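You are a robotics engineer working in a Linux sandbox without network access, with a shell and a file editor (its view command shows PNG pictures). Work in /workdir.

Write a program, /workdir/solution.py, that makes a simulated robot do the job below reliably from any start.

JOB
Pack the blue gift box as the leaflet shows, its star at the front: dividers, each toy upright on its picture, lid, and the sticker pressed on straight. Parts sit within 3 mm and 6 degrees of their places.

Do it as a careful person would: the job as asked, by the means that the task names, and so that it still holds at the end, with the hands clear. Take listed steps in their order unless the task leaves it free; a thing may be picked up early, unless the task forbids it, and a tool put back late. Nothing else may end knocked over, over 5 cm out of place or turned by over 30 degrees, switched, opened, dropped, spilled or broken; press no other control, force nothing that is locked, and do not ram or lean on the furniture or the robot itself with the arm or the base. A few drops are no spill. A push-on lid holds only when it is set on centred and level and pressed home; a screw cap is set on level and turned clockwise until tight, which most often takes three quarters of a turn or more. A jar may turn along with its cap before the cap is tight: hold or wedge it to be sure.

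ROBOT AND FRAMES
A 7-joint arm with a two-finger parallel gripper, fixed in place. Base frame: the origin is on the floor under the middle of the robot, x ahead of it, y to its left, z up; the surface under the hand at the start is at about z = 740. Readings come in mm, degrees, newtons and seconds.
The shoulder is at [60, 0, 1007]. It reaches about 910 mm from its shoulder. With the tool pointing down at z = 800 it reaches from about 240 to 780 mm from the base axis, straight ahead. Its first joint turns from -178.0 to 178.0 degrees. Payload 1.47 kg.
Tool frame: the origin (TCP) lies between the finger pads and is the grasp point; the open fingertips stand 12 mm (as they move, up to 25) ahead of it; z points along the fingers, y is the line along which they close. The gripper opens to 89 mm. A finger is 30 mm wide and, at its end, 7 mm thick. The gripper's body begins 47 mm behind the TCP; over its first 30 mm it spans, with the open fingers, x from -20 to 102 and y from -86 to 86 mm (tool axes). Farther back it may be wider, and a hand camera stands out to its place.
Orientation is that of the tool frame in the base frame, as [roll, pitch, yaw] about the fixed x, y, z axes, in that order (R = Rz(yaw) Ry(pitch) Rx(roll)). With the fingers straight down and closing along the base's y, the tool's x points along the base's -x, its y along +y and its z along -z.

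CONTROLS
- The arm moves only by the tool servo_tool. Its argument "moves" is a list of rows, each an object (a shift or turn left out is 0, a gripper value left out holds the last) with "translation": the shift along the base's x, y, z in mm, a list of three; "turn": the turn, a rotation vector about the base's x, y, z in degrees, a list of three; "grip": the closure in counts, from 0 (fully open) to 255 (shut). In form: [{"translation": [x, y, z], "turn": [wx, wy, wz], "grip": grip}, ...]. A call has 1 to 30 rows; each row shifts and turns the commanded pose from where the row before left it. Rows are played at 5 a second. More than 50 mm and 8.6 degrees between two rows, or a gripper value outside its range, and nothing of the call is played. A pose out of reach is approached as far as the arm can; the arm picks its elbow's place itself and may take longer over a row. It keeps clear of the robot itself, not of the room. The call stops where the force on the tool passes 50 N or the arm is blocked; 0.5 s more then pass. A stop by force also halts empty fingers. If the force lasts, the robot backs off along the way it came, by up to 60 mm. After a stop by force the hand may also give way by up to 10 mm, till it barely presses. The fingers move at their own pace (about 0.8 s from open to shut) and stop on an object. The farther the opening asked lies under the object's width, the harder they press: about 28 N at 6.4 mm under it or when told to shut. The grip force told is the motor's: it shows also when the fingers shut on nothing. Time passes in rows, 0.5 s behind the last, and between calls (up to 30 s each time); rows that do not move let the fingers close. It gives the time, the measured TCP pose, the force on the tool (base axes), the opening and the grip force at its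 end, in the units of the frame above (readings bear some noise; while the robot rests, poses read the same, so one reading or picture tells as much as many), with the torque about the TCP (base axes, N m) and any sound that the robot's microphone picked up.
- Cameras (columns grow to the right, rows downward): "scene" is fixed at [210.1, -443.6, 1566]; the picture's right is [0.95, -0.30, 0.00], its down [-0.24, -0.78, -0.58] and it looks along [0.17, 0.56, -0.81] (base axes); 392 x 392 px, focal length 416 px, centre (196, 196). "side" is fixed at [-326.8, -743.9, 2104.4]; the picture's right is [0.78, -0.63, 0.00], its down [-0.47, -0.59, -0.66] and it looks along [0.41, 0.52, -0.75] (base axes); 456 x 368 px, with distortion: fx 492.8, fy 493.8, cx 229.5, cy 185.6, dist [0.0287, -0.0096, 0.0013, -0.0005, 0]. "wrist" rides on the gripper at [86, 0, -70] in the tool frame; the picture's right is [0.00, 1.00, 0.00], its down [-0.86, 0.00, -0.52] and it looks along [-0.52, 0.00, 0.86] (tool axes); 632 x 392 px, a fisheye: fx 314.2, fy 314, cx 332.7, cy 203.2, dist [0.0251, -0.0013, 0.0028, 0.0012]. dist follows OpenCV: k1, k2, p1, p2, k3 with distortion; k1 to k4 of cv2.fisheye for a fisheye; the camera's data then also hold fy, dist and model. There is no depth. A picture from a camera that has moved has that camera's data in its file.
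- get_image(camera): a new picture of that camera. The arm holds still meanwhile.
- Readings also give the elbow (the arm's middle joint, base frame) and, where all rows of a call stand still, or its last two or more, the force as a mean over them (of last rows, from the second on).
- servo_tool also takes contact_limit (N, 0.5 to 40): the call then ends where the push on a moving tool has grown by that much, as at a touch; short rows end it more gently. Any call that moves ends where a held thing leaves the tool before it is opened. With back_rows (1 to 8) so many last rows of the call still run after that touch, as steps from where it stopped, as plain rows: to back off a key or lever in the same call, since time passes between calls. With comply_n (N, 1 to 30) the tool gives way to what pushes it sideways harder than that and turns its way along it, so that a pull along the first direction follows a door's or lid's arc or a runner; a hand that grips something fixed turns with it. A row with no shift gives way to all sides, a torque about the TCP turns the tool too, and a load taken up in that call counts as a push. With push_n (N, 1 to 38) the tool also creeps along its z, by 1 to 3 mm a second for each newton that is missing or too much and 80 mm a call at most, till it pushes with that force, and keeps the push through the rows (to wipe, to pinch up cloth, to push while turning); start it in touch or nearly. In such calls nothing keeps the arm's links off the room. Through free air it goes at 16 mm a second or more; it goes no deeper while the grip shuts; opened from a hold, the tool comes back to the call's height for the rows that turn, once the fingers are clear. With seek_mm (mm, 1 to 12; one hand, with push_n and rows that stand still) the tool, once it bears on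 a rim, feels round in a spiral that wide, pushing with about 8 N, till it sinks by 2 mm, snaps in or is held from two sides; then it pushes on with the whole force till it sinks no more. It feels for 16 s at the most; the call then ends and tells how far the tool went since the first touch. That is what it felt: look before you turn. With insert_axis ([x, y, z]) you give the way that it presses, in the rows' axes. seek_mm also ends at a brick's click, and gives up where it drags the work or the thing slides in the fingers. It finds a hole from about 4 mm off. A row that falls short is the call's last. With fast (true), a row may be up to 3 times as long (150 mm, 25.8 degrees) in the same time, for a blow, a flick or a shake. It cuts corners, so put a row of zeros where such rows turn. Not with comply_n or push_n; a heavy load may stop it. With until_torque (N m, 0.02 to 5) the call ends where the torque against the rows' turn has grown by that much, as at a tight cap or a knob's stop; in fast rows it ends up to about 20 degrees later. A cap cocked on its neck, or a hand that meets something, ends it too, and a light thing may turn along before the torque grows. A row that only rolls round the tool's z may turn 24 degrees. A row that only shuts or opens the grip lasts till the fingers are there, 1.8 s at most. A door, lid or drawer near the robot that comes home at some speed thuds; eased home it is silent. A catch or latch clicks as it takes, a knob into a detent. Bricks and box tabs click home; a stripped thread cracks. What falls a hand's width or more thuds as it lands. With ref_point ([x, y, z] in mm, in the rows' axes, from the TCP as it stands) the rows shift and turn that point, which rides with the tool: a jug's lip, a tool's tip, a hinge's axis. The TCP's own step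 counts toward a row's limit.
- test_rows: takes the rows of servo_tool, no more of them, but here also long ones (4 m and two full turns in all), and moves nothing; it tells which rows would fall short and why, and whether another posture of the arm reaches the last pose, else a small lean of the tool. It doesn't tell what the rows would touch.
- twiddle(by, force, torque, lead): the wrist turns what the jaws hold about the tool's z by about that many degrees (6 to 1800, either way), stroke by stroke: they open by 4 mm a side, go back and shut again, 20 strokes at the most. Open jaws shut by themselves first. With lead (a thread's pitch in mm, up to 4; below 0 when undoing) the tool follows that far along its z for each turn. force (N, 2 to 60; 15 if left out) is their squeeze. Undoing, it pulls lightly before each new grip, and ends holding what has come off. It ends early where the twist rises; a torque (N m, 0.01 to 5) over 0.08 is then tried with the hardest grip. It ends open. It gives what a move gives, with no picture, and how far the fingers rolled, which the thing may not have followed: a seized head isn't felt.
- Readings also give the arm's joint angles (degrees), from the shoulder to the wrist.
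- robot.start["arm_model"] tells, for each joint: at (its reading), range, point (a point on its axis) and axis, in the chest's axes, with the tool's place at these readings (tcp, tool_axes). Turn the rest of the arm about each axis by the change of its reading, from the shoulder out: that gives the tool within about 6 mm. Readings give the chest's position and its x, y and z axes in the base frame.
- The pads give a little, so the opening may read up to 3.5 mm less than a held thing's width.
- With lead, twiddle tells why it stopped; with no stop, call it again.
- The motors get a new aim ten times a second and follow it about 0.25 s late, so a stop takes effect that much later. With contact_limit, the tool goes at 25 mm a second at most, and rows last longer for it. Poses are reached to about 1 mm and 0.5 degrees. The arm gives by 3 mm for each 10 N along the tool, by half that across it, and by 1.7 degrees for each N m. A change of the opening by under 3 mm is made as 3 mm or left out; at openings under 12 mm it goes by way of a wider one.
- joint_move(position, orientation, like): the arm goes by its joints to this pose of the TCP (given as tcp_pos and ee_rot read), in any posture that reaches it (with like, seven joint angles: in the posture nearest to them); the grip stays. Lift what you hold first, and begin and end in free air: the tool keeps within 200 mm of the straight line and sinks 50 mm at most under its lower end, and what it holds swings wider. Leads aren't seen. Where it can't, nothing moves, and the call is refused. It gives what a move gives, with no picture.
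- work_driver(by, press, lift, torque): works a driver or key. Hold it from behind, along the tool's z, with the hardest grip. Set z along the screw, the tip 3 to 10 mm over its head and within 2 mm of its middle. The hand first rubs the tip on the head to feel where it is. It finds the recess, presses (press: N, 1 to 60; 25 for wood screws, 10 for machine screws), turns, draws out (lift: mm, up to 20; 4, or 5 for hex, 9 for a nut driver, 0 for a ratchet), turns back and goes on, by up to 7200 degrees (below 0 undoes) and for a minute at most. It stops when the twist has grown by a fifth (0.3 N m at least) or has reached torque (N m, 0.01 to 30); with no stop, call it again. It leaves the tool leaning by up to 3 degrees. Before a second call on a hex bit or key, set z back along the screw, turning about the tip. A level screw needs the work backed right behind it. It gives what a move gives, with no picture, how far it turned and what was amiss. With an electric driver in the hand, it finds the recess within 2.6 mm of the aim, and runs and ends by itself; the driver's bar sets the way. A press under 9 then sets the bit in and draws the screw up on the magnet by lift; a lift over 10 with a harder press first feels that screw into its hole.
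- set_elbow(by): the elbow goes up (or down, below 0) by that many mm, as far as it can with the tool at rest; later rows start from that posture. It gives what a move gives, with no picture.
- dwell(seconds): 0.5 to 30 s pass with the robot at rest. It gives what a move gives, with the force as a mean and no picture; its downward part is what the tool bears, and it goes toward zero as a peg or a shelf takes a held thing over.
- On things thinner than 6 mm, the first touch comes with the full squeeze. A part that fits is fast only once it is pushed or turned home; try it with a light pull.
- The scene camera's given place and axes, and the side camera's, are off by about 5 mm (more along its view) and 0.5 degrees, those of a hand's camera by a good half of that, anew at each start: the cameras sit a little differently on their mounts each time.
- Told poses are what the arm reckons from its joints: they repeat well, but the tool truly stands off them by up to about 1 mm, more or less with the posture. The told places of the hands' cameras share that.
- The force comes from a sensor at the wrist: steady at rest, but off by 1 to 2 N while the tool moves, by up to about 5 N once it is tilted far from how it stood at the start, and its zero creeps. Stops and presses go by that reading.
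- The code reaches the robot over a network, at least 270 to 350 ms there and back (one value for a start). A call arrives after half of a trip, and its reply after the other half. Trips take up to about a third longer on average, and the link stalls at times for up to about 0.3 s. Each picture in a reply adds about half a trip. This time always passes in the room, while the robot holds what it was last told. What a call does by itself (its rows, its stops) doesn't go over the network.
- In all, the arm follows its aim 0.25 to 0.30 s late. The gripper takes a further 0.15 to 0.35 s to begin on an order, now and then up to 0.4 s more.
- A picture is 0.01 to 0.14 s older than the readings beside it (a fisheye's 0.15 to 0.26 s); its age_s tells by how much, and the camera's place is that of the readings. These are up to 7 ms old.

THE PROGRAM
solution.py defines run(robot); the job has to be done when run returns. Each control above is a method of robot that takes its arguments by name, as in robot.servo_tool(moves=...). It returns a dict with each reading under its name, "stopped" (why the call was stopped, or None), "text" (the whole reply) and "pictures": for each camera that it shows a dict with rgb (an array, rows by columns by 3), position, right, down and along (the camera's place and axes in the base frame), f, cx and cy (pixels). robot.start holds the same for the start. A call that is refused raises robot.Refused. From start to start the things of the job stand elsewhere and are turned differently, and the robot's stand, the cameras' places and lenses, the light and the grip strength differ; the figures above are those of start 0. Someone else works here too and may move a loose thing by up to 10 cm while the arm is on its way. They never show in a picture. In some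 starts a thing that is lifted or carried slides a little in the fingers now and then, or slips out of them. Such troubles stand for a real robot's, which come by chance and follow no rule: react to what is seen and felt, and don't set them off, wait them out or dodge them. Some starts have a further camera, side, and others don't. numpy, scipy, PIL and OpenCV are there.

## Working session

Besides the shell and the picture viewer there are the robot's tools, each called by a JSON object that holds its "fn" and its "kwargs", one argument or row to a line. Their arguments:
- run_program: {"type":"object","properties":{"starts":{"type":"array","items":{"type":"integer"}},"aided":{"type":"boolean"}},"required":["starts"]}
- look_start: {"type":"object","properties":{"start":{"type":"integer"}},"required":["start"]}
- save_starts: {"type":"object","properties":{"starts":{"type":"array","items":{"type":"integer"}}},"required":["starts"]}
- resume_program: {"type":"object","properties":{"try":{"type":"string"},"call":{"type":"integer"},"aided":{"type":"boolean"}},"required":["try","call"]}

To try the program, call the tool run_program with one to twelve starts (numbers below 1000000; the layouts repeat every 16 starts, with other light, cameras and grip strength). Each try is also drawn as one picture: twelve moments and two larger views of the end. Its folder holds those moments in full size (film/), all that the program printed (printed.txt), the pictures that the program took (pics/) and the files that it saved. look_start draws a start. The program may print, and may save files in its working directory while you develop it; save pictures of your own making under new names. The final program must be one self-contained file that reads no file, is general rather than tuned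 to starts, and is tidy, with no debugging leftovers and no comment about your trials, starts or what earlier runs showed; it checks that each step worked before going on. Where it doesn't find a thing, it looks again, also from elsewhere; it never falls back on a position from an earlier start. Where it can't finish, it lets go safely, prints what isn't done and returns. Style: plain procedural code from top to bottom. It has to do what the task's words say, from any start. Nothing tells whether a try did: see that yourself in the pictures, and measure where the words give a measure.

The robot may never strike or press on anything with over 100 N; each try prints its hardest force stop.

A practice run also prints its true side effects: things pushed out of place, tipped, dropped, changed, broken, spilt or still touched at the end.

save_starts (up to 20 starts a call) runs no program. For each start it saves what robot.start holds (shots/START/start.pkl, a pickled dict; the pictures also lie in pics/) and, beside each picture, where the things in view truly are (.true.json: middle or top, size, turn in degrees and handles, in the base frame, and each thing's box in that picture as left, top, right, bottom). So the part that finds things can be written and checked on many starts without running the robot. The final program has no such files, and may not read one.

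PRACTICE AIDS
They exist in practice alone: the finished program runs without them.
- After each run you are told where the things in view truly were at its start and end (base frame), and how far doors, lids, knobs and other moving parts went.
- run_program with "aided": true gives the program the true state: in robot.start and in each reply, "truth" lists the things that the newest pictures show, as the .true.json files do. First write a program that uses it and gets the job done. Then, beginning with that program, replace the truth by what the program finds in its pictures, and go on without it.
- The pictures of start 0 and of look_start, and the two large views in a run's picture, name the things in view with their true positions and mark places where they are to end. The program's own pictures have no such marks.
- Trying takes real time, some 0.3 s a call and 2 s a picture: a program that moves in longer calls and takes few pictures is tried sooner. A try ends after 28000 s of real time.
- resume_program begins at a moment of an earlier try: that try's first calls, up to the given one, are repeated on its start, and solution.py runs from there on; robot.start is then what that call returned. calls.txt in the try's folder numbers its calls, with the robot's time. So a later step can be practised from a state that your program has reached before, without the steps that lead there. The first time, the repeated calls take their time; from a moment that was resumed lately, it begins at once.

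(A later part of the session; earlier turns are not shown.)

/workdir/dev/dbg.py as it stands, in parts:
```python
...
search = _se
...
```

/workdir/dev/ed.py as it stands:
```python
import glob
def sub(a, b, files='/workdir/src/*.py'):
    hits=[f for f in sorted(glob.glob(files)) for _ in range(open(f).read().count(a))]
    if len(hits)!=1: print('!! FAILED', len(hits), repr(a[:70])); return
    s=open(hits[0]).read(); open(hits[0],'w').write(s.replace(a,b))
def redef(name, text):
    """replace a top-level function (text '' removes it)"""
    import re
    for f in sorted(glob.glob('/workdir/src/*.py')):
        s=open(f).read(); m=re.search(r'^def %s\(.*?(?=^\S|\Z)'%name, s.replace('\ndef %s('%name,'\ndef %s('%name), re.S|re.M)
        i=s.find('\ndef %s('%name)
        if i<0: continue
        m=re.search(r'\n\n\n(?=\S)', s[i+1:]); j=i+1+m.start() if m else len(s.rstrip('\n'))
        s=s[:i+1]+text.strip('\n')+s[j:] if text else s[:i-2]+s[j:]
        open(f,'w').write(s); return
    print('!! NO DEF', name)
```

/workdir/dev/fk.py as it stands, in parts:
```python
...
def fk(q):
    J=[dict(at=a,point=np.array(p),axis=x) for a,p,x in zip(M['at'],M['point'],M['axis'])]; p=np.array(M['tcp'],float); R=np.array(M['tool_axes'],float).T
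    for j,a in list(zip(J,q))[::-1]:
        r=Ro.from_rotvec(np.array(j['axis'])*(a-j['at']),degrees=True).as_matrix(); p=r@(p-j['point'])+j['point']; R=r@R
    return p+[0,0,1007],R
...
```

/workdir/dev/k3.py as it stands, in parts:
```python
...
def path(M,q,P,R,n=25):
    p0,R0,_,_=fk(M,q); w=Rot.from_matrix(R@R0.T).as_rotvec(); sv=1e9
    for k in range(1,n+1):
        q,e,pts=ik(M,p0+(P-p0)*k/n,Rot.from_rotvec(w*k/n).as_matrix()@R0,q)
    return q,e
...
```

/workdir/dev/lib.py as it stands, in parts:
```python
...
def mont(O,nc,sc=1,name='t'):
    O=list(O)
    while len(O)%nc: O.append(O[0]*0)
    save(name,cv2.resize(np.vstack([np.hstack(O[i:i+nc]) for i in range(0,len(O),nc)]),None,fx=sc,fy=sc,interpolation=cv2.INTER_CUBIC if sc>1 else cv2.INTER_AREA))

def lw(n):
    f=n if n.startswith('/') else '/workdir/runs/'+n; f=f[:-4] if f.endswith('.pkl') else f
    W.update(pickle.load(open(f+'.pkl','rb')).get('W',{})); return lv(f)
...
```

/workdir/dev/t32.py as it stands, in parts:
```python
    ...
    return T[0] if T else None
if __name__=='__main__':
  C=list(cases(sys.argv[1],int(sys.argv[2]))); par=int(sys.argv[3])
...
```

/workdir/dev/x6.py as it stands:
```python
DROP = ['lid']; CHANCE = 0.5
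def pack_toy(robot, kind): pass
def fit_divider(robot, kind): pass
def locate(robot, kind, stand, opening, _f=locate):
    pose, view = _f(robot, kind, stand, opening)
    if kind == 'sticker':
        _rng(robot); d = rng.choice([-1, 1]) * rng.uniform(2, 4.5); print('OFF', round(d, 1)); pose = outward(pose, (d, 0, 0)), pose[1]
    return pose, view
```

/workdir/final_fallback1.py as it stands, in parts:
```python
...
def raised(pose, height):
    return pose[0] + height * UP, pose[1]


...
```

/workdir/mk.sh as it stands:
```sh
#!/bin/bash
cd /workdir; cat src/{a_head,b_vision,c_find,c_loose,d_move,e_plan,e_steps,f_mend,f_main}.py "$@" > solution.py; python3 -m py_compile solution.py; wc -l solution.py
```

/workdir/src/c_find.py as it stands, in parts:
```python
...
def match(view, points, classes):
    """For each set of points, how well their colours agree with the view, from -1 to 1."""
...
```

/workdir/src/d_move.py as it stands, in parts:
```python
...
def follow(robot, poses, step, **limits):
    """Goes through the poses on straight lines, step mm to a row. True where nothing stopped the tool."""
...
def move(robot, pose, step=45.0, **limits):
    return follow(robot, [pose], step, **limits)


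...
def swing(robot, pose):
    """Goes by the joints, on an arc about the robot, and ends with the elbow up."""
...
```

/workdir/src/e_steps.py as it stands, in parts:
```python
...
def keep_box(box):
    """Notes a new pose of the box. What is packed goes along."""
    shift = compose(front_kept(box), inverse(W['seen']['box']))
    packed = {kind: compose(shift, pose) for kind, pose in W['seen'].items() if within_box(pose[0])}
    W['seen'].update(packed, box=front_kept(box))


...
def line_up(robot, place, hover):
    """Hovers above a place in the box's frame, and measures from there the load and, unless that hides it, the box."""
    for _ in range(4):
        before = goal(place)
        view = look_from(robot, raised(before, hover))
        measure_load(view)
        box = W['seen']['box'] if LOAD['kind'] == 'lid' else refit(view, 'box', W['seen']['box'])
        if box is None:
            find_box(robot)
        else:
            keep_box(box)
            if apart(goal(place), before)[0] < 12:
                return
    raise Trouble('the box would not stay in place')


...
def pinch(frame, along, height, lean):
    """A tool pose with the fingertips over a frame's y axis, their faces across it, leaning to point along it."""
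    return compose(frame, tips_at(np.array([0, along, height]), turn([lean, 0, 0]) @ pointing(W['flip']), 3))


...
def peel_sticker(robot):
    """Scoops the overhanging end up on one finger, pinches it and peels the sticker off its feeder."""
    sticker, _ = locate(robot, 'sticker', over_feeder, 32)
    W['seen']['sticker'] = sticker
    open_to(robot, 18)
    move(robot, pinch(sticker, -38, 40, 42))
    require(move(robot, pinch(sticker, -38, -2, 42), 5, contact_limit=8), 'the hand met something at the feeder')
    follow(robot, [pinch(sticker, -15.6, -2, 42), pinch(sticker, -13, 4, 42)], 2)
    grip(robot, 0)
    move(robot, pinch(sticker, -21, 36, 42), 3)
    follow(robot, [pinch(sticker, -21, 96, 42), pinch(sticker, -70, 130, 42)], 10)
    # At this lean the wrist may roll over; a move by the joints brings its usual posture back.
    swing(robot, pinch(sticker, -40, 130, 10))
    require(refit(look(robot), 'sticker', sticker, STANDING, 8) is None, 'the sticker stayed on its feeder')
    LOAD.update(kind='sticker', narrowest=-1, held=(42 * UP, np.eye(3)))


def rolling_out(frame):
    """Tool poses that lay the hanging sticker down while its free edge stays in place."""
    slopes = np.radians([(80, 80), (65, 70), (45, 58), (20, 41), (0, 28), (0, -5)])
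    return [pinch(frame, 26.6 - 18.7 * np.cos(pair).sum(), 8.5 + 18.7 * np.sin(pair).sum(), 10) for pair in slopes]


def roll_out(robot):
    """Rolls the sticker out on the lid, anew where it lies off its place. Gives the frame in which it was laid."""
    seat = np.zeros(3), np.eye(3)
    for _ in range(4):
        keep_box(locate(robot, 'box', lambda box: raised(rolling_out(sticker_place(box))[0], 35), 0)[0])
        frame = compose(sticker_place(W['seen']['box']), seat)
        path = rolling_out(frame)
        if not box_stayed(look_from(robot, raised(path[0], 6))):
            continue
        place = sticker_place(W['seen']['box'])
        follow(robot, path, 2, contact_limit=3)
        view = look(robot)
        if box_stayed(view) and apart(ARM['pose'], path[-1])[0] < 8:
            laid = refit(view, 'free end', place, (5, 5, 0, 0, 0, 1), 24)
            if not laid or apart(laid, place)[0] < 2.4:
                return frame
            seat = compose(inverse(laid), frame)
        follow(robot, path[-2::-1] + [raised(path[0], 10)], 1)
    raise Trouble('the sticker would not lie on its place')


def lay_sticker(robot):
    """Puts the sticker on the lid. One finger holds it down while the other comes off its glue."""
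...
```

{"fn": "run_program", "kwargs": {
  "starts": [237,240,245,248,251,246],
  "aided": true
}}

```text
start 237: the program ran to its end; ended at 364 s after 172 calls; force stops 0; side effects: tb label is still touched; picture: runs/043_start237/film.png
truly, at the start (base frame, mm): toy gift box middle [286.0, 537.0, 771.0], turned 44.0 degrees; long divider middle [33.0, 543.0, 763.0], turned -43.0 degrees; short divider middle [10.0, 518.0, 763.0], turned -43.0 degrees; long divider middle [79.0, 593.0, 763.0], turned -43.0 degrees; short divider middle [56.0, 568.0, 763.0], turned -43.0 degrees; wooden skittle middle [358.0, 306.0, 766.0], turned -52.0 degrees; wooden tree middle [538.0, 307.0, 766.0], turned -19.0 degrees; wooden rocket middle [269.0, 336.0, 766.0], turned -1.0 degrees; wooden bell middle [470.0, 278.0, 766.0], turned -95.0 degrees; wooden lighthouse middle [222.0, 635.0, 766.0], turned 43.0 degrees; wooden toadstool middle [299.0, 216.0, 766.0], turned -40.0 degrees; wooden drum middle [95.0, 436.0, 763.0], turned -35.0 degrees; wooden cupcake middle [473.0, 182.0, 766.0], turned 99.0 degrees; wooden tower middle [383.0, 450.0, 766.0], turned -86.0 degrees; ribboned lid middle [112.0, 735.0, 762.0], turned -43.0 degrees; gift sticker middle [540.0, 411.0, 816.0], turned -30.0 degrees
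truly, at the end (base frame, mm): toy gift box middle [286.0, 536.0, 771.0], turned 44.0 degrees; long divider middle [33.0, 543.0, 763.0], turned -43.0 degrees; short divider middle [10.0, 518.0, 763.0], turned -43.0 degrees; long divider middle [79.0, 593.0, 763.0], turned -43.0 degrees; short divider middle [56.0, 568.0, 763.0], turned -43.0 degrees; wooden skittle middle [358.0, 306.0, 766.0], turned -52.0 degrees; wooden tree middle [538.0, 307.0, 766.0], turned -19.0 degrees; wooden rocket middle [269.0, 336.0, 766.0], turned -1.0 degrees; wooden bell middle [470.0, 278.0, 766.0], turned -95.0 degrees; wooden lighthouse middle [222.0, 635.0, 766.0], turned 43.0 degrees; wooden toadstool middle [299.0, 216.0, 766.0], turned -40.0 degrees; wooden drum middle [95.0, 436.0, 763.0], turned -35.0 degrees; wooden cupcake middle [473.0, 182.0, 766.0], turned 99.0 degrees; wooden tower middle [383.0, 450.0, 766.0], turned -86.0 degrees; ribboned lid middle [287.0, 536.0, 806.0], turned -136.0 degrees; gift sticker middle [402.0, 457.0, 961.0], turned 13.0 degrees
toys  table 739.8
DROP lid 0.39
T 59 the lid slipped out of the fingers
S 90 lid  z61 t19 e2 t19
  put_back 99 
OFF 3.4
T 152 the arm fell short
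T 155 the arm fell short
T 158 the arm fell short
T 161 the arm fell short
T 164 the arm fell short
T 167 the arm fell short
Not done: sticker, because the arm fell short.
cpu 106 pics 28

start 240: the program ran to its end; ended at 477 s after 225 calls; force stops 0; side effects: none; picture: runs/043_start240/film.png
truly, at the start (base frame, mm): toy gift box middle [479.0, 163.0, 771.0], turned -89.0 degrees; long divider middle [356.0, 451.0, 763.0], turned -77.0 degrees; short divider middle [323.0, 444.0, 763.0], turned -77.0 degrees; long divider middle [423.0, 466.0, 763.0], turned -77.0 degrees; short divider middle [390.0, 459.0, 763.0], turned -77.0 degrees; wooden skittle middle [333.0, -241.0, 766.0], turned -172.0 degrees; wooden tree middle [415.0, -26.0, 766.0], turned -120.0 degrees; wooden rocket middle [562.0, -111.0, 766.0], turned -168.0 degrees; wooden bell middle [590.0, 23.0, 766.0], turned 13.0 degrees; wooden lighthouse middle [356.0, 197.0, 766.0], turned 69.0 degrees; wooden toadstool middle [279.0, 25.0, 766.0], turned -101.0 degrees; wooden drum middle [290.0, 252.0, 763.0], turned -27.0 degrees; wooden cupcake middle [349.0, 280.0, 766.0], turned -160.0 degrees; wooden tower middle [391.0, -210.0, 766.0], turned -69.0 degrees; ribboned lid middle [547.0, 405.0, 762.0], turned -90.0 degrees; gift sticker middle [610.0, -116.0, 816.0], turned -96.0 degrees
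truly, at the end (base frame, mm): toy gift box middle [478.0, 163.0, 771.0], turned -89.0 degrees; long divider middle [356.0, 451.0, 763.0], turned -77.0 degrees; short divider middle [323.0, 444.0, 763.0], turned -77.0 degrees; long divider middle [423.0, 466.0, 763.0], turned -77.0 degrees; short divider middle [390.0, 459.0, 763.0], turned -77.0 degrees; wooden skittle middle [333.0, -241.0, 766.0], turned -172.0 degrees; wooden tree middle [415.0, -26.0, 766.0], turned -120.0 degrees; wooden rocket middle [562.0, -111.0, 766.0], turned -168.0 degrees; wooden bell middle [590.0, 23.0, 766.0], turned 13.0 degrees; wooden lighthouse middle [356.0, 197.0, 766.0], turned 69.0 degrees; wooden toadstool middle [279.0, 25.0, 766.0], turned -101.0 degrees; wooden drum middle [290.0, 252.0, 763.0], turned -27.0 degrees; wooden cupcake middle [349.0, 280.0, 766.0], turned -160.0 degrees; wooden tower middle [391.0, -210.0, 766.0], turned -69.0 degrees; ribboned lid middle [478.0, 163.0, 806.0], turned -89.0 degrees; gift sticker middle [432.0, 113.0, 805.0], turned -88.0 degrees
toys  table 739.9
DROP lid 0.95
T 60 the lid slipped out of the fingers
S 91 lid box z81 t10 e1 t10
  put_back 100 
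OFF -4.1
sticker true [-3.7  0.3] 1 [805.0, 806.0] lid [784.0, 829.0] flip 180 lays [[6.4, 1.1], [-1.8, -0.3], [-2.9, -0.0], [-2.9, -0.1]]
The gift box is packed.
cpu 108 pics 37

start 245: the program ran to its end; ended at 282 s after 141 calls; force stops 0; side effects: none; picture: runs/043_start245/film.png
truly, at the start (base frame, mm): toy gift box middle [467.0, 298.0, 771.0], turned 27.0 degrees; long divider middle [336.0, 545.0, 763.0], turned -82.0 degrees; short divider middle [303.0, 541.0, 763.0], turned -82.0 degrees; long divider middle [404.0, 555.0, 763.0], turned -82.0 degrees; short divider middle [370.0, 550.0, 763.0], turned -82.0 degrees; wooden skittle middle [311.0, 49.0, 766.0], turned -20.0 degrees; wooden tree middle [563.0, 131.0, 766.0], turned 25.0 degrees; wooden rocket middle [424.0, -237.0, 766.0], turned 57.0 degrees; wooden bell middle [440.0, -128.0, 766.0], turned 49.0 degrees; wooden lighthouse middle [408.0, -48.0, 766.0], turned -63.0 degrees; wooden toadstool middle [353.0, -79.0, 766.0], turned 5.0 degrees; wooden drum middle [401.0, 49.0, 763.0], turned 157.0 degrees; wooden cupcake middle [302.0, 319.0, 766.0], turned 172.0 degrees; wooden tower middle [611.0, -121.0, 766.0], turned -111.0 degrees; ribboned lid middle [550.0, 531.0, 762.0], turned 85.0 degrees; gift sticker middle [509.0, 1.0, 816.0], turned -77.0 degrees
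truly, at the end (base frame, mm): toy gift box middle [471.0, 300.0, 771.0], turned 28.0 degrees; long divider middle [336.0, 545.0, 763.0], turned -82.0 degrees; short divider middle [303.0, 541.0, 763.0], turned -82.0 degrees; long divider middle [404.0, 555.0, 763.0], turned -82.0 degrees; short divider middle [370.0, 550.0, 763.0], turned -82.0 degrees; wooden skittle middle [311.0, 49.0, 766.0], turned -20.0 degrees; wooden tree middle [563.0, 131.0, 766.0], turned 25.0 degrees; wooden rocket middle [424.0, -237.0, 766.0], turned 57.0 degrees; wooden bell middle [440.0, -128.0, 766.0], turned 49.0 degrees; wooden lighthouse middle [408.0, -48.0, 766.0], turned -63.0 degrees; wooden toadstool middle [353.0, -79.0, 766.0], turned 5.0 degrees; wooden drum middle [401.0, 49.0, 763.0], turned 157.0 degrees; wooden cupcake middle [302.0, 319.0, 766.0], turned 172.0 degrees; wooden tower middle [611.0, -121.0, 766.0], turned -111.0 degrees; ribboned lid middle [471.0, 300.0, 806.0], turned 28.0 degrees; gift sticker middle [541.0, 282.0, 805.0], turned 28.0 degrees
toys  table 739.9
OFF 2.4
sticker true [-0.1 -2.2] -1 [805.0, 806.0] lid [784.0, 829.0] flip 180 lays [[-0.8, -0.7], [-0.7, -1.7], [-0.8, -1.7]]
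The gift box is packed.
cpu 43 pics 24

start 248: the program ran to its end; ended at 438 s after 197 calls; force stops 0; side effects: none; picture: runs/043_start248/film.png
truly, at the start (base frame, mm): toy gift box middle [502.0, 278.0, 771.0], turned -96.0 degrees; long divider middle [330.0, 536.0, 763.0], turned -82.0 degrees; short divider middle [296.0, 531.0, 763.0], turned -82.0 degrees; long divider middle [397.0, 546.0, 763.0], turned -82.0 degrees; short divider middle [363.0, 541.0, 763.0], turned -82.0 degrees; wooden skittle middle [600.0, 86.0, 766.0], turned -174.0 degrees; wooden tree middle [313.0, 152.0, 766.0], turned 140.0 degrees; wooden rocket middle [316.0, 354.0, 766.0], turned -98.0 degrees; wooden bell middle [395.0, 46.0, 766.0], turned 126.0 degrees; wooden lighthouse middle [490.0, -126.0, 766.0], turned 26.0 degrees; wooden toadstool middle [308.0, 216.0, 766.0], turned -3.0 degrees; wooden drum middle [351.0, -74.0, 763.0], turned 168.0 degrees; wooden cupcake middle [348.0, -203.0, 766.0], turned -98.0 degrees; wooden tower middle [506.0, 94.0, 766.0], turned 84.0 degrees; ribboned lid middle [530.0, 542.0, 762.0], turned -92.0 degrees; gift sticker middle [593.0, -28.0, 816.0], turned -97.0 degrees
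truly, at the end (base frame, mm): toy gift box middle [504.0, 279.0, 771.0], turned -96.0 degrees; long divider middle [330.0, 536.0, 763.0], turned -82.0 degrees; short divider middle [296.0, 531.0, 763.0], turned -82.0 degrees; long divider middle [397.0, 546.0, 763.0], turned -82.0 degrees; short divider middle [363.0, 541.0, 763.0], turned -82.0 degrees; wooden skittle middle [600.0, 86.0, 766.0], turned -174.0 degrees; wooden tree middle [313.0, 152.0, 766.0], turned 140.0 degrees; wooden rocket middle [316.0, 354.0, 766.0], turned -98.0 degrees; wooden bell middle [395.0, 46.0, 766.0], turned 126.0 degrees; wooden lighthouse middle [490.0, -126.0, 766.0], turned 26.0 degrees; wooden toadstool middle [308.0, 216.0, 766.0], turned -3.0 degrees; wooden drum middle [351.0, -74.0, 763.0], turned 168.0 degrees; wooden cupcake middle [348.0, -203.0, 766.0], turned -98.0 degrees; wooden tower middle [506.0, 94.0, 766.0], turned 84.0 degrees; ribboned lid middle [504.0, 279.0, 806.0], turned -96.0 degrees; gift sticker middle [452.0, 233.0, 805.0], turned -96.0 degrees
toys  table 740.0
DROP early lid
T 60 the lid slipped out of the fingers
S 91 lid  z22 t0 e1 t0
OFF 2.2
sticker true [-2.  -0.1] 0 [805.0, 806.0] lid [784.0, 829.0] flip 0 lays [[-1.2, 0.1], [-1.1, -0.5], [-1.2, -0.5]]
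The gift box is packed.
cpu 105 pics 34

start 251: the program ran to its end; ended at 580 s after 254 calls; force stops 0; side effects: none; picture: runs/043_start251/film.png
truly, at the start (base frame, mm): toy gift box middle [270.0, 491.0, 771.0], turned 59.0 degrees; long divider middle [-12.0, 574.0, 763.0], turned -46.0 degrees; short divider middle [-37.0, 550.0, 763.0], turned -46.0 degrees; long divider middle [37.0, 620.0, 763.0], turned -46.0 degrees; short divider middle [12.0, 597.0, 763.0], turned -46.0 degrees; wooden skittle middle [142.0, 405.0, 766.0], turned 48.0 degrees; wooden tree middle [449.0, 295.0, 766.0], turned -93.0 degrees; wooden rocket middle [366.0, 199.0, 766.0], turned -135.0 degrees; wooden bell middle [446.0, 49.0, 766.0], turned 159.0 degrees; wooden lighthouse middle [453.0, 396.0, 766.0], turned 23.0 degrees; wooden toadstool middle [191.0, 339.0, 766.0], turned 101.0 degrees; wooden drum middle [350.0, 315.0, 763.0], turned -21.0 degrees; wooden cupcake middle [69.0, 471.0, 766.0], turned 167.0 degrees; wooden tower middle [540.0, 253.0, 766.0], turned -28.0 degrees; ribboned lid middle [155.0, 671.0, 762.0], turned -45.0 degrees; gift sticker middle [536.0, 325.0, 816.0], turned -50.0 degrees
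truly, at the end (base frame, mm): toy gift box middle [272.0, 493.0, 771.0], turned 59.0 degrees; long divider middle [-12.0, 574.0, 763.0], turned -46.0 degrees; short divider middle [-37.0, 550.0, 763.0], turned -46.0 degrees; long divider middle [37.0, 620.0, 763.0], turned -46.0 degrees; short divider middle [12.0, 597.0, 763.0], turned -46.0 degrees; wooden skittle middle [142.0, 405.0, 766.0], turned 48.0 degrees; wooden tree middle [449.0, 295.0, 766.0], turned -93.0 degrees; wooden rocket middle [366.0, 199.0, 766.0], turned -135.0 degrees; wooden bell middle [446.0, 49.0, 766.0], turned 159.0 degrees; wooden lighthouse middle [453.0, 396.0, 766.0], turned 23.0 degrees; wooden toadstool middle [191.0, 339.0, 766.0], turned 101.0 degrees; wooden drum middle [350.0, 315.0, 763.0], turned -21.0 degrees; wooden cupcake middle [69.0, 471.0, 766.0], turned 167.0 degrees; wooden tower middle [540.0, 253.0, 766.0], turned -28.0 degrees; ribboned lid middle [272.0, 493.0, 806.0], turned -121.0 degrees; gift sticker middle [340.0, 514.0, 805.0], turned 59.0 degrees
toys  table 739.8
DROP lid 0.74
T 58 the lid slipped out of the fingers
S 89 lid box z79 t11 e2 t11
  put_back 98 
S 144 lid  z22 t0 e1 t0
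OFF 3.8
sticker true [0.6 0.1] 1 [805.0, 806.0] lid [784.0, 829.0] flip 180 lays [[-3.6, 1.3], [-0.0, 1.3], [0.1, 0.2], [0.1, 0.2]]
The gift box is packed.
cpu 160 pics 46

start 246: the program ran to its end; ended at 449 s after 196 calls; force stops 0; side effects: none; picture: runs/043_start246/film.png
truly, at the start (base frame, mm): toy gift box middle [519.0, 231.0, 771.0], turned 179.0 degrees; long divider middle [394.0, 547.0, 763.0], turned -96.0 degrees; short divider middle [360.0, 551.0, 763.0], turned -96.0 degrees; long divider middle [461.0, 540.0, 763.0], turned -96.0 degrees; short divider middle [428.0, 543.0, 763.0], turned -96.0 degrees; wooden skittle middle [498.0, 93.0, 766.0], turned 59.0 degrees; wooden tree middle [448.0, -113.0, 766.0], turned 117.0 degrees; wooden rocket middle [654.0, 242.0, 766.0], turned -61.0 degrees; wooden bell middle [365.0, 170.0, 766.0], turned -152.0 degrees; wooden lighthouse middle [625.0, -72.0, 766.0], turned -131.0 degrees; wooden toadstool middle [387.0, 339.0, 766.0], turned 131.0 degrees; wooden drum middle [418.0, 33.0, 763.0], turned 119.0 degrees; wooden cupcake middle [529.0, 372.0, 766.0], turned 85.0 degrees; wooden tower middle [355.0, 37.0, 766.0], turned 40.0 degrees; ribboned lid middle [592.0, 531.0, 762.0], turned -87.0 degrees; gift sticker middle [621.0, 28.0, 816.0], turned -88.0 degrees
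truly, at the end (base frame, mm): toy gift box middle [521.0, 238.0, 771.0], turned 178.0 degrees; long divider middle [394.0, 547.0, 763.0], turned -96.0 degrees; short divider middle [360.0, 551.0, 763.0], turned -96.0 degrees; long divider middle [461.0, 540.0, 763.0], turned -96.0 degrees; short divider middle [428.0, 543.0, 763.0], turned -96.0 degrees; wooden skittle middle [498.0, 93.0, 766.0], turned 59.0 degrees; wooden tree middle [448.0, -113.0, 766.0], turned 117.0 degrees; wooden rocket middle [654.0, 242.0, 766.0], turned -61.0 degrees; wooden bell middle [365.0, 170.0, 766.0], turned -152.0 degrees; wooden lighthouse middle [625.0, -72.0, 766.0], turned -131.0 degrees; wooden toadstool middle [387.0, 339.0, 766.0], turned 131.0 degrees; wooden drum middle [418.0, 33.0, 763.0], turned 119.0 degrees; wooden cupcake middle [529.0, 372.0, 766.0], turned 85.0 degrees; wooden tower middle [355.0, 37.0, 766.0], turned 40.0 degrees; ribboned lid middle [521.0, 238.0, 806.0], turned 178.0 degrees; gift sticker middle [469.0, 287.0, 805.0], turned 178.0 degrees
toys  table 739.8
DROP early lid
T 58 the lid slipped out of the fingers
S 89 lid  z21 t0 e1 t0
OFF 4.3
sticker true [-0.1 -1. ] -1 [805.0, 806.0] lid [784.0, 829.0] flip 0 lays [[-4.0, -0.7], [-0.1, -0.4], [0.2, -0.7], [0.2, -0.7]]
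The gift box is packed.
cpu 109 pics 36
```

```bash
cd /workdir; grep -n "peel_sticker\|REFUSED\|lay_sticker\|roll_out" runs/043_start237/log.txt | sed -E 's/ +/ /g; s/\[ /[/g' | cut -c1-260 | sed -n 7,14p; grep -h REFUSED runs/043*/log.txt | cut -c1-200; for d in runs/043*; do grep -A1 "swing<peel" $d/log.txt | head -1 | sed -E 's/.* q //'; done; grep -n "roll_out\|free end\|refit box" runs/043_start240/log.txt | tail -26| sed -E 's/ +/ /g; s/\[ /[/g' | cut -c1-170
```

```text
184: #147 329s move<peel_sticker<lay_sticker [523.8, 376.9, 868.4] F [-0.3, -0.5, -0.7] w 0.4 q [-14, 44, 69, 108, 106, -24, -55]
185: #148 333s peel_sticker<lay_sticker [499.0, 334.0, 963.4] F [-0.3, -0.2, -0.7] w 0.4 q [-31, 45, 91, 109, 118, -37, -67]
186: REFUSED joint_move it found no way there; nothing moved {'position': [521.3577275612428, 370.630509434886, 969.6739918870522], 'orientation': [-170.0, 0.0, -30.20975467258224], 'like': [38.77656209997657, 10.0, 0.0, 115.0, 0.0, 60.0, 68.98631677255884]}
187: #149 335s move<swing<peel_sticker [519.3, 367.4, 968.5] F [-0.4, 0.0, -0.3] w 0.4 q [26, 66, 75, 26, 115, -92, -97]
188:#150 p027 peel_sticker<lay_sticker 
  REFUSED joint_move it found no way there; nothing moved {'position': [521.3577275612428, 370.630509434886, 969.6739918870522], 'orientation': [-170.0, 0.0, -30.20975467258224], 'like': [38.776562099
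  REFUSED joint_move it found no way there; nothing moved {'position': [566.4410116989154, -105.44690812002574, 969.773991887052], 'orientation': [-170.0, 0.0, -96.55148653519205], 'like': [-11.761605
[26, 66, 75, 26, 115, -92, -97]
[-157, -2, 144, 116, 3, 51, 82]
[-2, -18, 0, 138, 4, 51, 71]
[0, 1, 2, 117, 0, 51, -89]
[-1, -3, -1, 122, -1, 50, -85]
[35, 5, -2, 113, 1, 51, 83]
143: refit box [479.1 163.2 739.9] [0. 0. -89.2] d [0.3 0.1 0. ] q 0.98 TRUE [479.0, 163.0, 771.0] -89.0 tilt 0
195:#155 p029 locate<locate<roll_out HELD gift sticker [5.3 1.3 41.3] tilt 80 w 0.4
196: refit box [478.6 163.5 739.9] [0. 0. -89.1] d [-0.4 -0.5 0. ] q 1.00 TRUE [478.0, 163.0, 771.0] -89.0 tilt 0
197: #156 343s move<travel<roll_out [448.7, 109.1, 880.9] F [0.0, -0.3, 0.0] w 0.4 q [-128, 13, 144, 146, -18, 35, 119]
198:#157 p030 roll_out<lay_sticker HELD gift sticker [5.2 -0.2 40.6] tilt 80 w 0.4
199: refit box [478.6 163.6 739.9] [0. 0. -89.1] d [-0. -0.1 0. ] q 0.99 TRUE [478.0, 163.0, 771.0] -89.0 tilt 0
200: #158 350s roll_out<lay_sticker [419.2, 109.3, 844.2] F [0.0, -0.4, 0.2] w 0.4 q [-130, 13, 146, 154, -20, 28, 122]
201: #159 352s roll_out<lay_sticker [418.2, 109.1, 837.2] F [-0.4, -0.5, 0.9] w 0.4 q [-130, 12, 146, 154, -20, 27, 122] STOP 4: the force on the tool changed by
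202:#160 p031 roll_out<lay_sticker HELD gift sticker [6.4 -18.5 25.8] tilt 0 w 0.4
203: refit box [478.9 163.5 739.9] [0. 0. -89.2] d [0. 0.4 0. ] q 0.91 TRUE [479.0, 163.0, 771.0] -89.0 tilt 0
204: refit free end [433.6 103.4 805.4] [0. 0. -89.6] d [6.4 1.1 0. ] q 0.82 TRUE [441.0, 103.0, 815.0] -89.0 tilt 0
205: #161 360s roll_out<lay_sticker [427.6, 109.4, 863.3] F [-0.2, -0.3, 0.0] w 0.4 q [-129, 15, 145, 151, -20, 32, 121]
206: #162 366s roll_out<lay_sticker [447.5, 109.4, 879.3] F [0.1, -0.4, 0.4] w 0.4 q [-127, 13, 143, 147, -18, 35, 119]
207: #163 368s roll_out<lay_sticker [448.1, 109.4, 884.7] F [-0.1, -0.3, 0.2] w 0.4 q [-127, 14, 143, 146, -18, 36, 119]
209:#165 p032 locate<locate<roll_out HELD gift sticker [6.4 -0.1 41. ] tilt 80 w 0.4
210: refit box [477.2 165. 739.9] [0. 0. -89.3] d [-1.4 -1.7 0. ] q 0.71 TRUE [476.0, 163.0, 771.0] -89.0 tilt 0
211: #166 371s move<travel<roll_out [444.9, 117.1, 881.0] F [0.4, -0.5, 0.3] w 0.4 q [-128, 13, 145, 147, -18, 35, 120]
212:#167 p033 roll_out<lay_sticker HELD gift sticker [6.3 0.5 42.6] tilt 80 w 0.4
213: refit box [476. 163.7 739.9] [0. 0. -89.2] d [1.3 -1.2 0. ] q 0.93 TRUE [476.0, 163.0, 771.0] -89.0 tilt 0
214: #168 379s roll_out<lay_sticker [415.3, 117.3, 843.8] F [0.1, -0.6, 0.1] w 0.4 q [-127, 13, 145, 154, -22, 28, 124]
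215: #169 381s roll_out<lay_sticker [413.7, 116.9, 837.7] F [0.3, -0.4, -0.5] w 0.4 q [-127, 12, 144, 155, -22, 27, 124] STOP 4: the force on the tool changed by
216:#170 p034 roll_out<lay_sticker HELD gift sticker [5.3 -17.9 26.2] tilt 0 w 0.4
217: refit box [476.2 163.7 739.9] [0. 0. -89.6] d [-0.1 0.2 0. ] q 0.88 TRUE [476.0, 163.0, 771.0] -89.0 tilt 0
218: refit free end [429.4 111.8 805.4] [0. 0. -89.2] d [-1.8 -0.3 0. ] q 0.82 TRUE [436.0, 112.0, 815.0] -89.0 tilt 0
229: refit box [477.9 162.9 739.9] [0. 0. -89.3] d [0.8 1.8 0. ] q 0.98 TRUE [477.0, 163.0, 771.0] -89.0 tilt 0
285: refit box [479.1 163.3 739.9] [0. 0. -89.1] d [-0.3 1.2 0. ] q 0.95 TRUE [478.0, 163.0, 771.0] -89.0 tilt 0
```

```bash
cd /workdir/dev; for d in ../runs/043*; do grep -B1 "swing<peel\|REFUSED" $d/log.txt | grep " q \[" | head -2 | sed -E 's/.* q //' | tr '\n' ' '; echo; done; python3 - <<'E'
from fk import *
np.set_printoptions(precision=0,suppress=True,linewidth=200)
for a,b in (([-31,45,91,109,118,-37,-67],[39,17,0,95,0,58,69]),([-14,44,69,108,106,-24,-55],[39,17,0,95,0,58,69]),([-63,15,57,146,27,-19,54],[-12,4,0,114,0,52,85])):
        P=[fk(np.add(a,np.subtract(b,a)*s)) for s in np.linspace(0,1,11)]
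        T=np.array([p for p,R in P]); print(a,T[0]); print('   ',*(T-T[0])[2::2])
E
```

```text
[-31, 45, 91, 109, 118, -37, -67] [26, 66, 75, 26, 115, -92, -97] 
[-176, 16, 165, 154, 9, 0, 74] [-157, -2, 144, 116, 3, 51, 82] 
[1, -44, -5, 170, 31, 14, 44] [-2, -18, 0, 138, 4, 51, 71] 
[-2, -16, 8, 154, 14, 0, -100] [0, 1, 2, 117, 0, 51, -89] 
[-1, -21, -7, 157, -37, 2, -54] [-1, -3, -1, 122, -1, 50, -85] 
[-5, -15, 44, 145, 67, 9, 29] [35, 5, -2, 113, 1, 51, 83] 
[-31, 45, 91, 109, 118, -37, -67] [500. 337. 962.]
    [74. 62. -2.] [ 85. 127.  16.] [ 51. 162.  18.] [ 21. 135.   8.] [26. 40. 23.]
[-14, 44, 69, 108, 106, -24, -55] [530. 374. 871.]
    [47. 54. 31.] [ 43. 103.  65.] [ 12. 120.  82.] [-9. 87. 89.] [ -4.   4. 115.]
[-63, 15, 57, 146, 27, -19, 54] [ 576. -104.  873.]
    [20. 15.  1.] [30. 22. 12.] [30. 21. 32.] [21. 11. 62.] [  1.  -6. 100.]
```

```bash
cd /workdir; python3 - <<'E'
import sys; sys.path.insert(0,'dev')
from ed import *
sub("""    follow(robot, [pinch(sticker, -21, 96, 42), pinch(sticker, -70, 130, 42)], 10)
""", """    move(robot, pinch(sticker, -21, 70, 42), 10)
""")
sub("swing(robot, pinch(sticker, -40, 130, 10))", "swing(robot, pinch(sticker, -40, 140, 10))")
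sub("""    for _ in range(4):
        keep_box(locate(robot, 'box', lambda box: raised(rolling""", """    for tolerance in (1.8, 1.8, 2.2, 2.8):
        keep_box(locate(robot, 'box', lambda box: raised(rolling""")
sub("[0] < 2.4:", "[0] < tolerance:")
sub("26.6 - 18.7", "27 - 18.7")
E
sed -i 's/CHANCE = 0.5/CHANCE = 0.0/' dev/x6.py; ./mk.sh dev/drop.py dev/x6.py dev/dbg.py
```

```text
1960 solution.py
```

{"fn": "run_program", "kwargs": {
  "starts": [237,240,253,254],
  "aided": true
}}

```text
start 237: the program ran to its end; ended at 344 s after 160 calls; force stops 0; side effects: none; picture: runs/044_start237/film.png
truly, at the start (base frame, mm): toy gift box middle [286.0, 537.0, 771.0], turned 44.0 degrees; long divider middle [33.0, 543.0, 763.0], turned -43.0 degrees; short divider middle [10.0, 518.0, 763.0], turned -43.0 degrees; long divider middle [79.0, 593.0, 763.0], turned -43.0 degrees; short divider middle [56.0, 568.0, 763.0], turned -43.0 degrees; wooden skittle middle [358.0, 306.0, 766.0], turned -52.0 degrees; wooden tree middle [538.0, 307.0, 766.0], turned -19.0 degrees; wooden rocket middle [269.0, 336.0, 766.0], turned -1.0 degrees; wooden bell middle [470.0, 278.0, 766.0], turned -95.0 degrees; wooden lighthouse middle [222.0, 635.0, 766.0], turned 43.0 degrees; wooden toadstool middle [299.0, 216.0, 766.0], turned -40.0 degrees; wooden drum middle [95.0, 436.0, 763.0], turned -35.0 degrees; wooden cupcake middle [473.0, 182.0, 766.0], turned 99.0 degrees; wooden tower middle [383.0, 450.0, 766.0], turned -86.0 degrees; ribboned lid middle [112.0, 735.0, 762.0], turned -43.0 degrees; gift sticker middle [540.0, 411.0, 816.0], turned -30.0 degrees
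truly, at the end (base frame, mm): toy gift box middle [295.0, 537.0, 771.0], turned 44.0 degrees; long divider middle [33.0, 543.0, 763.0], turned -43.0 degrees; short divider middle [10.0, 518.0, 763.0], turned -43.0 degrees; long divider middle [79.0, 593.0, 763.0], turned -43.0 degrees; short divider middle [56.0, 568.0, 763.0], turned -43.0 degrees; wooden skittle middle [358.0, 306.0, 766.0], turned -52.0 degrees; wooden tree middle [538.0, 307.0, 766.0], turned -19.0 degrees; wooden rocket middle [269.0, 336.0, 766.0], turned -1.0 degrees; wooden bell middle [470.0, 278.0, 766.0], turned -95.0 degrees; wooden lighthouse middle [222.0, 635.0, 766.0], turned 43.0 degrees; wooden toadstool middle [299.0, 216.0, 766.0], turned -40.0 degrees; wooden drum middle [95.0, 436.0, 763.0], turned -35.0 degrees; wooden cupcake middle [473.0, 182.0, 766.0], turned 99.0 degrees; wooden tower middle [383.0, 450.0, 766.0], turned -86.0 degrees; ribboned lid middle [295.0, 537.0, 806.0], turned -136.0 degrees; gift sticker middle [365.0, 542.0, 805.0], turned 44.0 degrees
toys  table 739.9
OFF 2.0
sticker true [0.6 1.6] 0 [805.0, 805.0] lid [784.0, 829.0] flip 180 lays [[-2.8, 3.3], [0.4, -2.2], [0.9, 1.7], [0.9, 1.3], [0.8, 1.2]]
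The gift box is packed.
cpu 39 pics 29

start 240: the program ran to its end; ended at 428 s after 203 calls; force stops 0; side effects: none; picture: runs/044_start240/film.png
truly, at the start (base frame, mm): toy gift box middle [479.0, 163.0, 771.0], turned -89.0 degrees; long divider middle [356.0, 451.0, 763.0], turned -77.0 degrees; short divider middle [323.0, 444.0, 763.0], turned -77.0 degrees; long divider middle [423.0, 466.0, 763.0], turned -77.0 degrees; short divider middle [390.0, 459.0, 763.0], turned -77.0 degrees; wooden skittle middle [333.0, -241.0, 766.0], turned -172.0 degrees; wooden tree middle [415.0, -26.0, 766.0], turned -120.0 degrees; wooden rocket middle [562.0, -111.0, 766.0], turned -168.0 degrees; wooden bell middle [590.0, 23.0, 766.0], turned 13.0 degrees; wooden lighthouse middle [356.0, 197.0, 766.0], turned 69.0 degrees; wooden toadstool middle [279.0, 25.0, 766.0], turned -101.0 degrees; wooden drum middle [290.0, 252.0, 763.0], turned -27.0 degrees; wooden cupcake middle [349.0, 280.0, 766.0], turned -160.0 degrees; wooden tower middle [391.0, -210.0, 766.0], turned -69.0 degrees; ribboned lid middle [547.0, 405.0, 762.0], turned -90.0 degrees; gift sticker middle [610.0, -116.0, 816.0], turned -96.0 degrees
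truly, at the end (base frame, mm): toy gift box middle [479.0, 162.0, 771.0], turned -89.0 degrees; long divider middle [356.0, 451.0, 763.0], turned -77.0 degrees; short divider middle [323.0, 444.0, 763.0], turned -77.0 degrees; long divider middle [423.0, 466.0, 763.0], turned -77.0 degrees; short divider middle [390.0, 459.0, 763.0], turned -77.0 degrees; wooden skittle middle [333.0, -241.0, 766.0], turned -172.0 degrees; wooden tree middle [415.0, -26.0, 766.0], turned -120.0 degrees; wooden rocket middle [562.0, -111.0, 766.0], turned -168.0 degrees; wooden bell middle [590.0, 23.0, 766.0], turned 13.0 degrees; wooden lighthouse middle [356.0, 197.0, 766.0], turned 69.0 degrees; wooden toadstool middle [279.0, 25.0, 766.0], turned -101.0 degrees; wooden drum middle [290.0, 252.0, 763.0], turned -27.0 degrees; wooden cupcake middle [349.0, 280.0, 766.0], turned -160.0 degrees; wooden tower middle [391.0, -210.0, 766.0], turned -69.0 degrees; ribboned lid middle [479.0, 162.0, 806.0], turned -89.0 degrees; gift sticker middle [432.0, 111.0, 805.0], turned -90.0 degrees
toys  table 739.7
! 56 move<lift<take lid 822 4: the held thing left the too
T 56 the lid slipped out of the fingers
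S 88 lid  z22 t0 e1 t0
OFF 2.9
sticker true [-2.1 -0.2] 0 [805.0, 806.0] lid [784.0, 829.0] flip 180 lays [[-2.8, 0.7], [-0.4, 0.7], [-1.6, -0.8], [-1.7, -0.7]]
The gift box is packed.
cpu 89 pics 37

start 253: the program ran to its end; ended at 382 s after 183 calls; force stops 0; side effects: none; picture: runs/044_start253/film.png
truly, at the start (base frame, mm): toy gift box middle [286.0, 537.0, 771.0], turned 44.0 degrees; long divider middle [33.0, 543.0, 763.0], turned -43.0 degrees; short divider middle [10.0, 518.0, 763.0], turned -43.0 degrees; long divider middle [79.0, 593.0, 763.0], turned -43.0 degrees; short divider middle [56.0, 568.0, 763.0], turned -43.0 degrees; wooden skittle middle [358.0, 306.0, 766.0], turned -52.0 degrees; wooden tree middle [538.0, 307.0, 766.0], turned -19.0 degrees; wooden rocket middle [269.0, 336.0, 766.0], turned -1.0 degrees; wooden bell middle [470.0, 278.0, 766.0], turned -95.0 degrees; wooden lighthouse middle [222.0, 635.0, 766.0], turned 43.0 degrees; wooden toadstool middle [299.0, 216.0, 766.0], turned -40.0 degrees; wooden drum middle [95.0, 436.0, 763.0], turned -35.0 degrees; wooden cupcake middle [473.0, 182.0, 766.0], turned 99.0 degrees; wooden tower middle [383.0, 450.0, 766.0], turned -86.0 degrees; ribboned lid middle [112.0, 735.0, 762.0], turned -43.0 degrees; gift sticker middle [540.0, 411.0, 816.0], turned -30.0 degrees
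truly, at the end (base frame, mm): toy gift box middle [336.0, 489.0, 771.0], turned 35.0 degrees; long divider middle [33.0, 543.0, 763.0], turned -43.0 degrees; short divider middle [10.0, 518.0, 763.0], turned -43.0 degrees; long divider middle [79.0, 593.0, 763.0], turned -43.0 degrees; short divider middle [56.0, 568.0, 763.0], turned -43.0 degrees; wooden skittle middle [358.0, 306.0, 766.0], turned -52.0 degrees; wooden tree middle [538.0, 307.0, 766.0], turned -19.0 degrees; wooden rocket middle [269.0, 336.0, 766.0], turned -1.0 degrees; wooden bell middle [470.0, 278.0, 766.0], turned -95.0 degrees; wooden lighthouse middle [222.0, 635.0, 766.0], turned 43.0 degrees; wooden toadstool middle [299.0, 216.0, 766.0], turned -40.0 degrees; wooden drum middle [95.0, 436.0, 763.0], turned -35.0 degrees; wooden cupcake middle [473.0, 182.0, 766.0], turned 99.0 degrees; wooden tower middle [405.0, 421.0, 766.0], turned -76.0 degrees; ribboned lid middle [270.0, 519.0, 814.0], turned -60.0 degrees; gift sticker middle [204.0, 541.0, 837.0], turned 120.0 degrees
toys  table 740.0
OFF -3.4
T 163 the box was not found
T 167 the arm fell short
T 170 the arm fell short
T 173 the arm fell short
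T 176 the arm fell short
T 179 the arm fell short
Not done: sticker, because the arm fell short.
cpu 46 pics 44

start 254: the program ran to its end; ended at 354 s after 175 calls; force stops 0; side effects: none; picture: runs/044_start254/film.png
truly, at the start (base frame, mm): toy gift box middle [298.0, 489.0, 771.0], turned -41.0 degrees; long divider middle [55.0, 587.0, 763.0], turned -32.0 degrees; short divider middle [37.0, 558.0, 763.0], turned -32.0 degrees; long divider middle [92.0, 645.0, 763.0], turned -32.0 degrees; short divider middle [74.0, 616.0, 763.0], turned -32.0 degrees; wooden skittle middle [422.0, 397.0, 766.0], turned -39.0 degrees; wooden tree middle [459.0, 341.0, 766.0], turned 148.0 degrees; wooden rocket middle [509.0, 492.0, 766.0], turned 171.0 degrees; wooden bell middle [391.0, 183.0, 766.0], turned -98.0 degrees; wooden lighthouse middle [237.0, 621.0, 766.0], turned 168.0 degrees; wooden toadstool middle [351.0, 327.0, 766.0], turned 36.0 degrees; wooden drum middle [561.0, 178.0, 763.0], turned -159.0 degrees; wooden cupcake middle [440.0, 547.0, 766.0], turned 68.0 degrees; wooden tower middle [201.0, 388.0, 766.0], turned 18.0 degrees; ribboned lid middle [171.0, 744.0, 762.0], turned -45.0 degrees; gift sticker middle [567.0, 399.0, 816.0], turned -68.0 degrees
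truly, at the end (base frame, mm): toy gift box middle [301.0, 493.0, 771.0], turned -40.0 degrees; long divider middle [55.0, 587.0, 763.0], turned -32.0 degrees; short divider middle [37.0, 558.0, 763.0], turned -32.0 degrees; long divider middle [92.0, 645.0, 763.0], turned -32.0 degrees; short divider middle [74.0, 616.0, 763.0], turned -32.0 degrees; wooden skittle middle [422.0, 397.0, 766.0], turned -39.0 degrees; wooden tree middle [459.0, 341.0, 766.0], turned 148.0 degrees; wooden rocket middle [509.0, 492.0, 766.0], turned 171.0 degrees; wooden bell middle [391.0, 183.0, 766.0], turned -98.0 degrees; wooden lighthouse middle [237.0, 621.0, 766.0], turned 168.0 degrees; wooden toadstool middle [351.0, 327.0, 766.0], turned 36.0 degrees; wooden drum middle [561.0, 178.0, 763.0], turned -159.0 degrees; wooden cupcake middle [440.0, 547.0, 766.0], turned 68.0 degrees; wooden tower middle [201.0, 388.0, 766.0], turned 18.0 degrees; ribboned lid middle [301.0, 493.0, 806.0], turned -40.0 degrees; gift sticker middle [310.0, 423.0, 805.0], turned -40.0 degrees
toys  table 740.0
OFF -2.7
sticker true [-0.8 -0.5] 0 [805.0, 806.0] lid [784.0, 829.0] flip 0 lays [[2.7, -0.1], [-0.6, -0.3], [-0.7, -0.5], [-0.7, -0.6]]
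The gift box is packed.
cpu 43 pics 31
```

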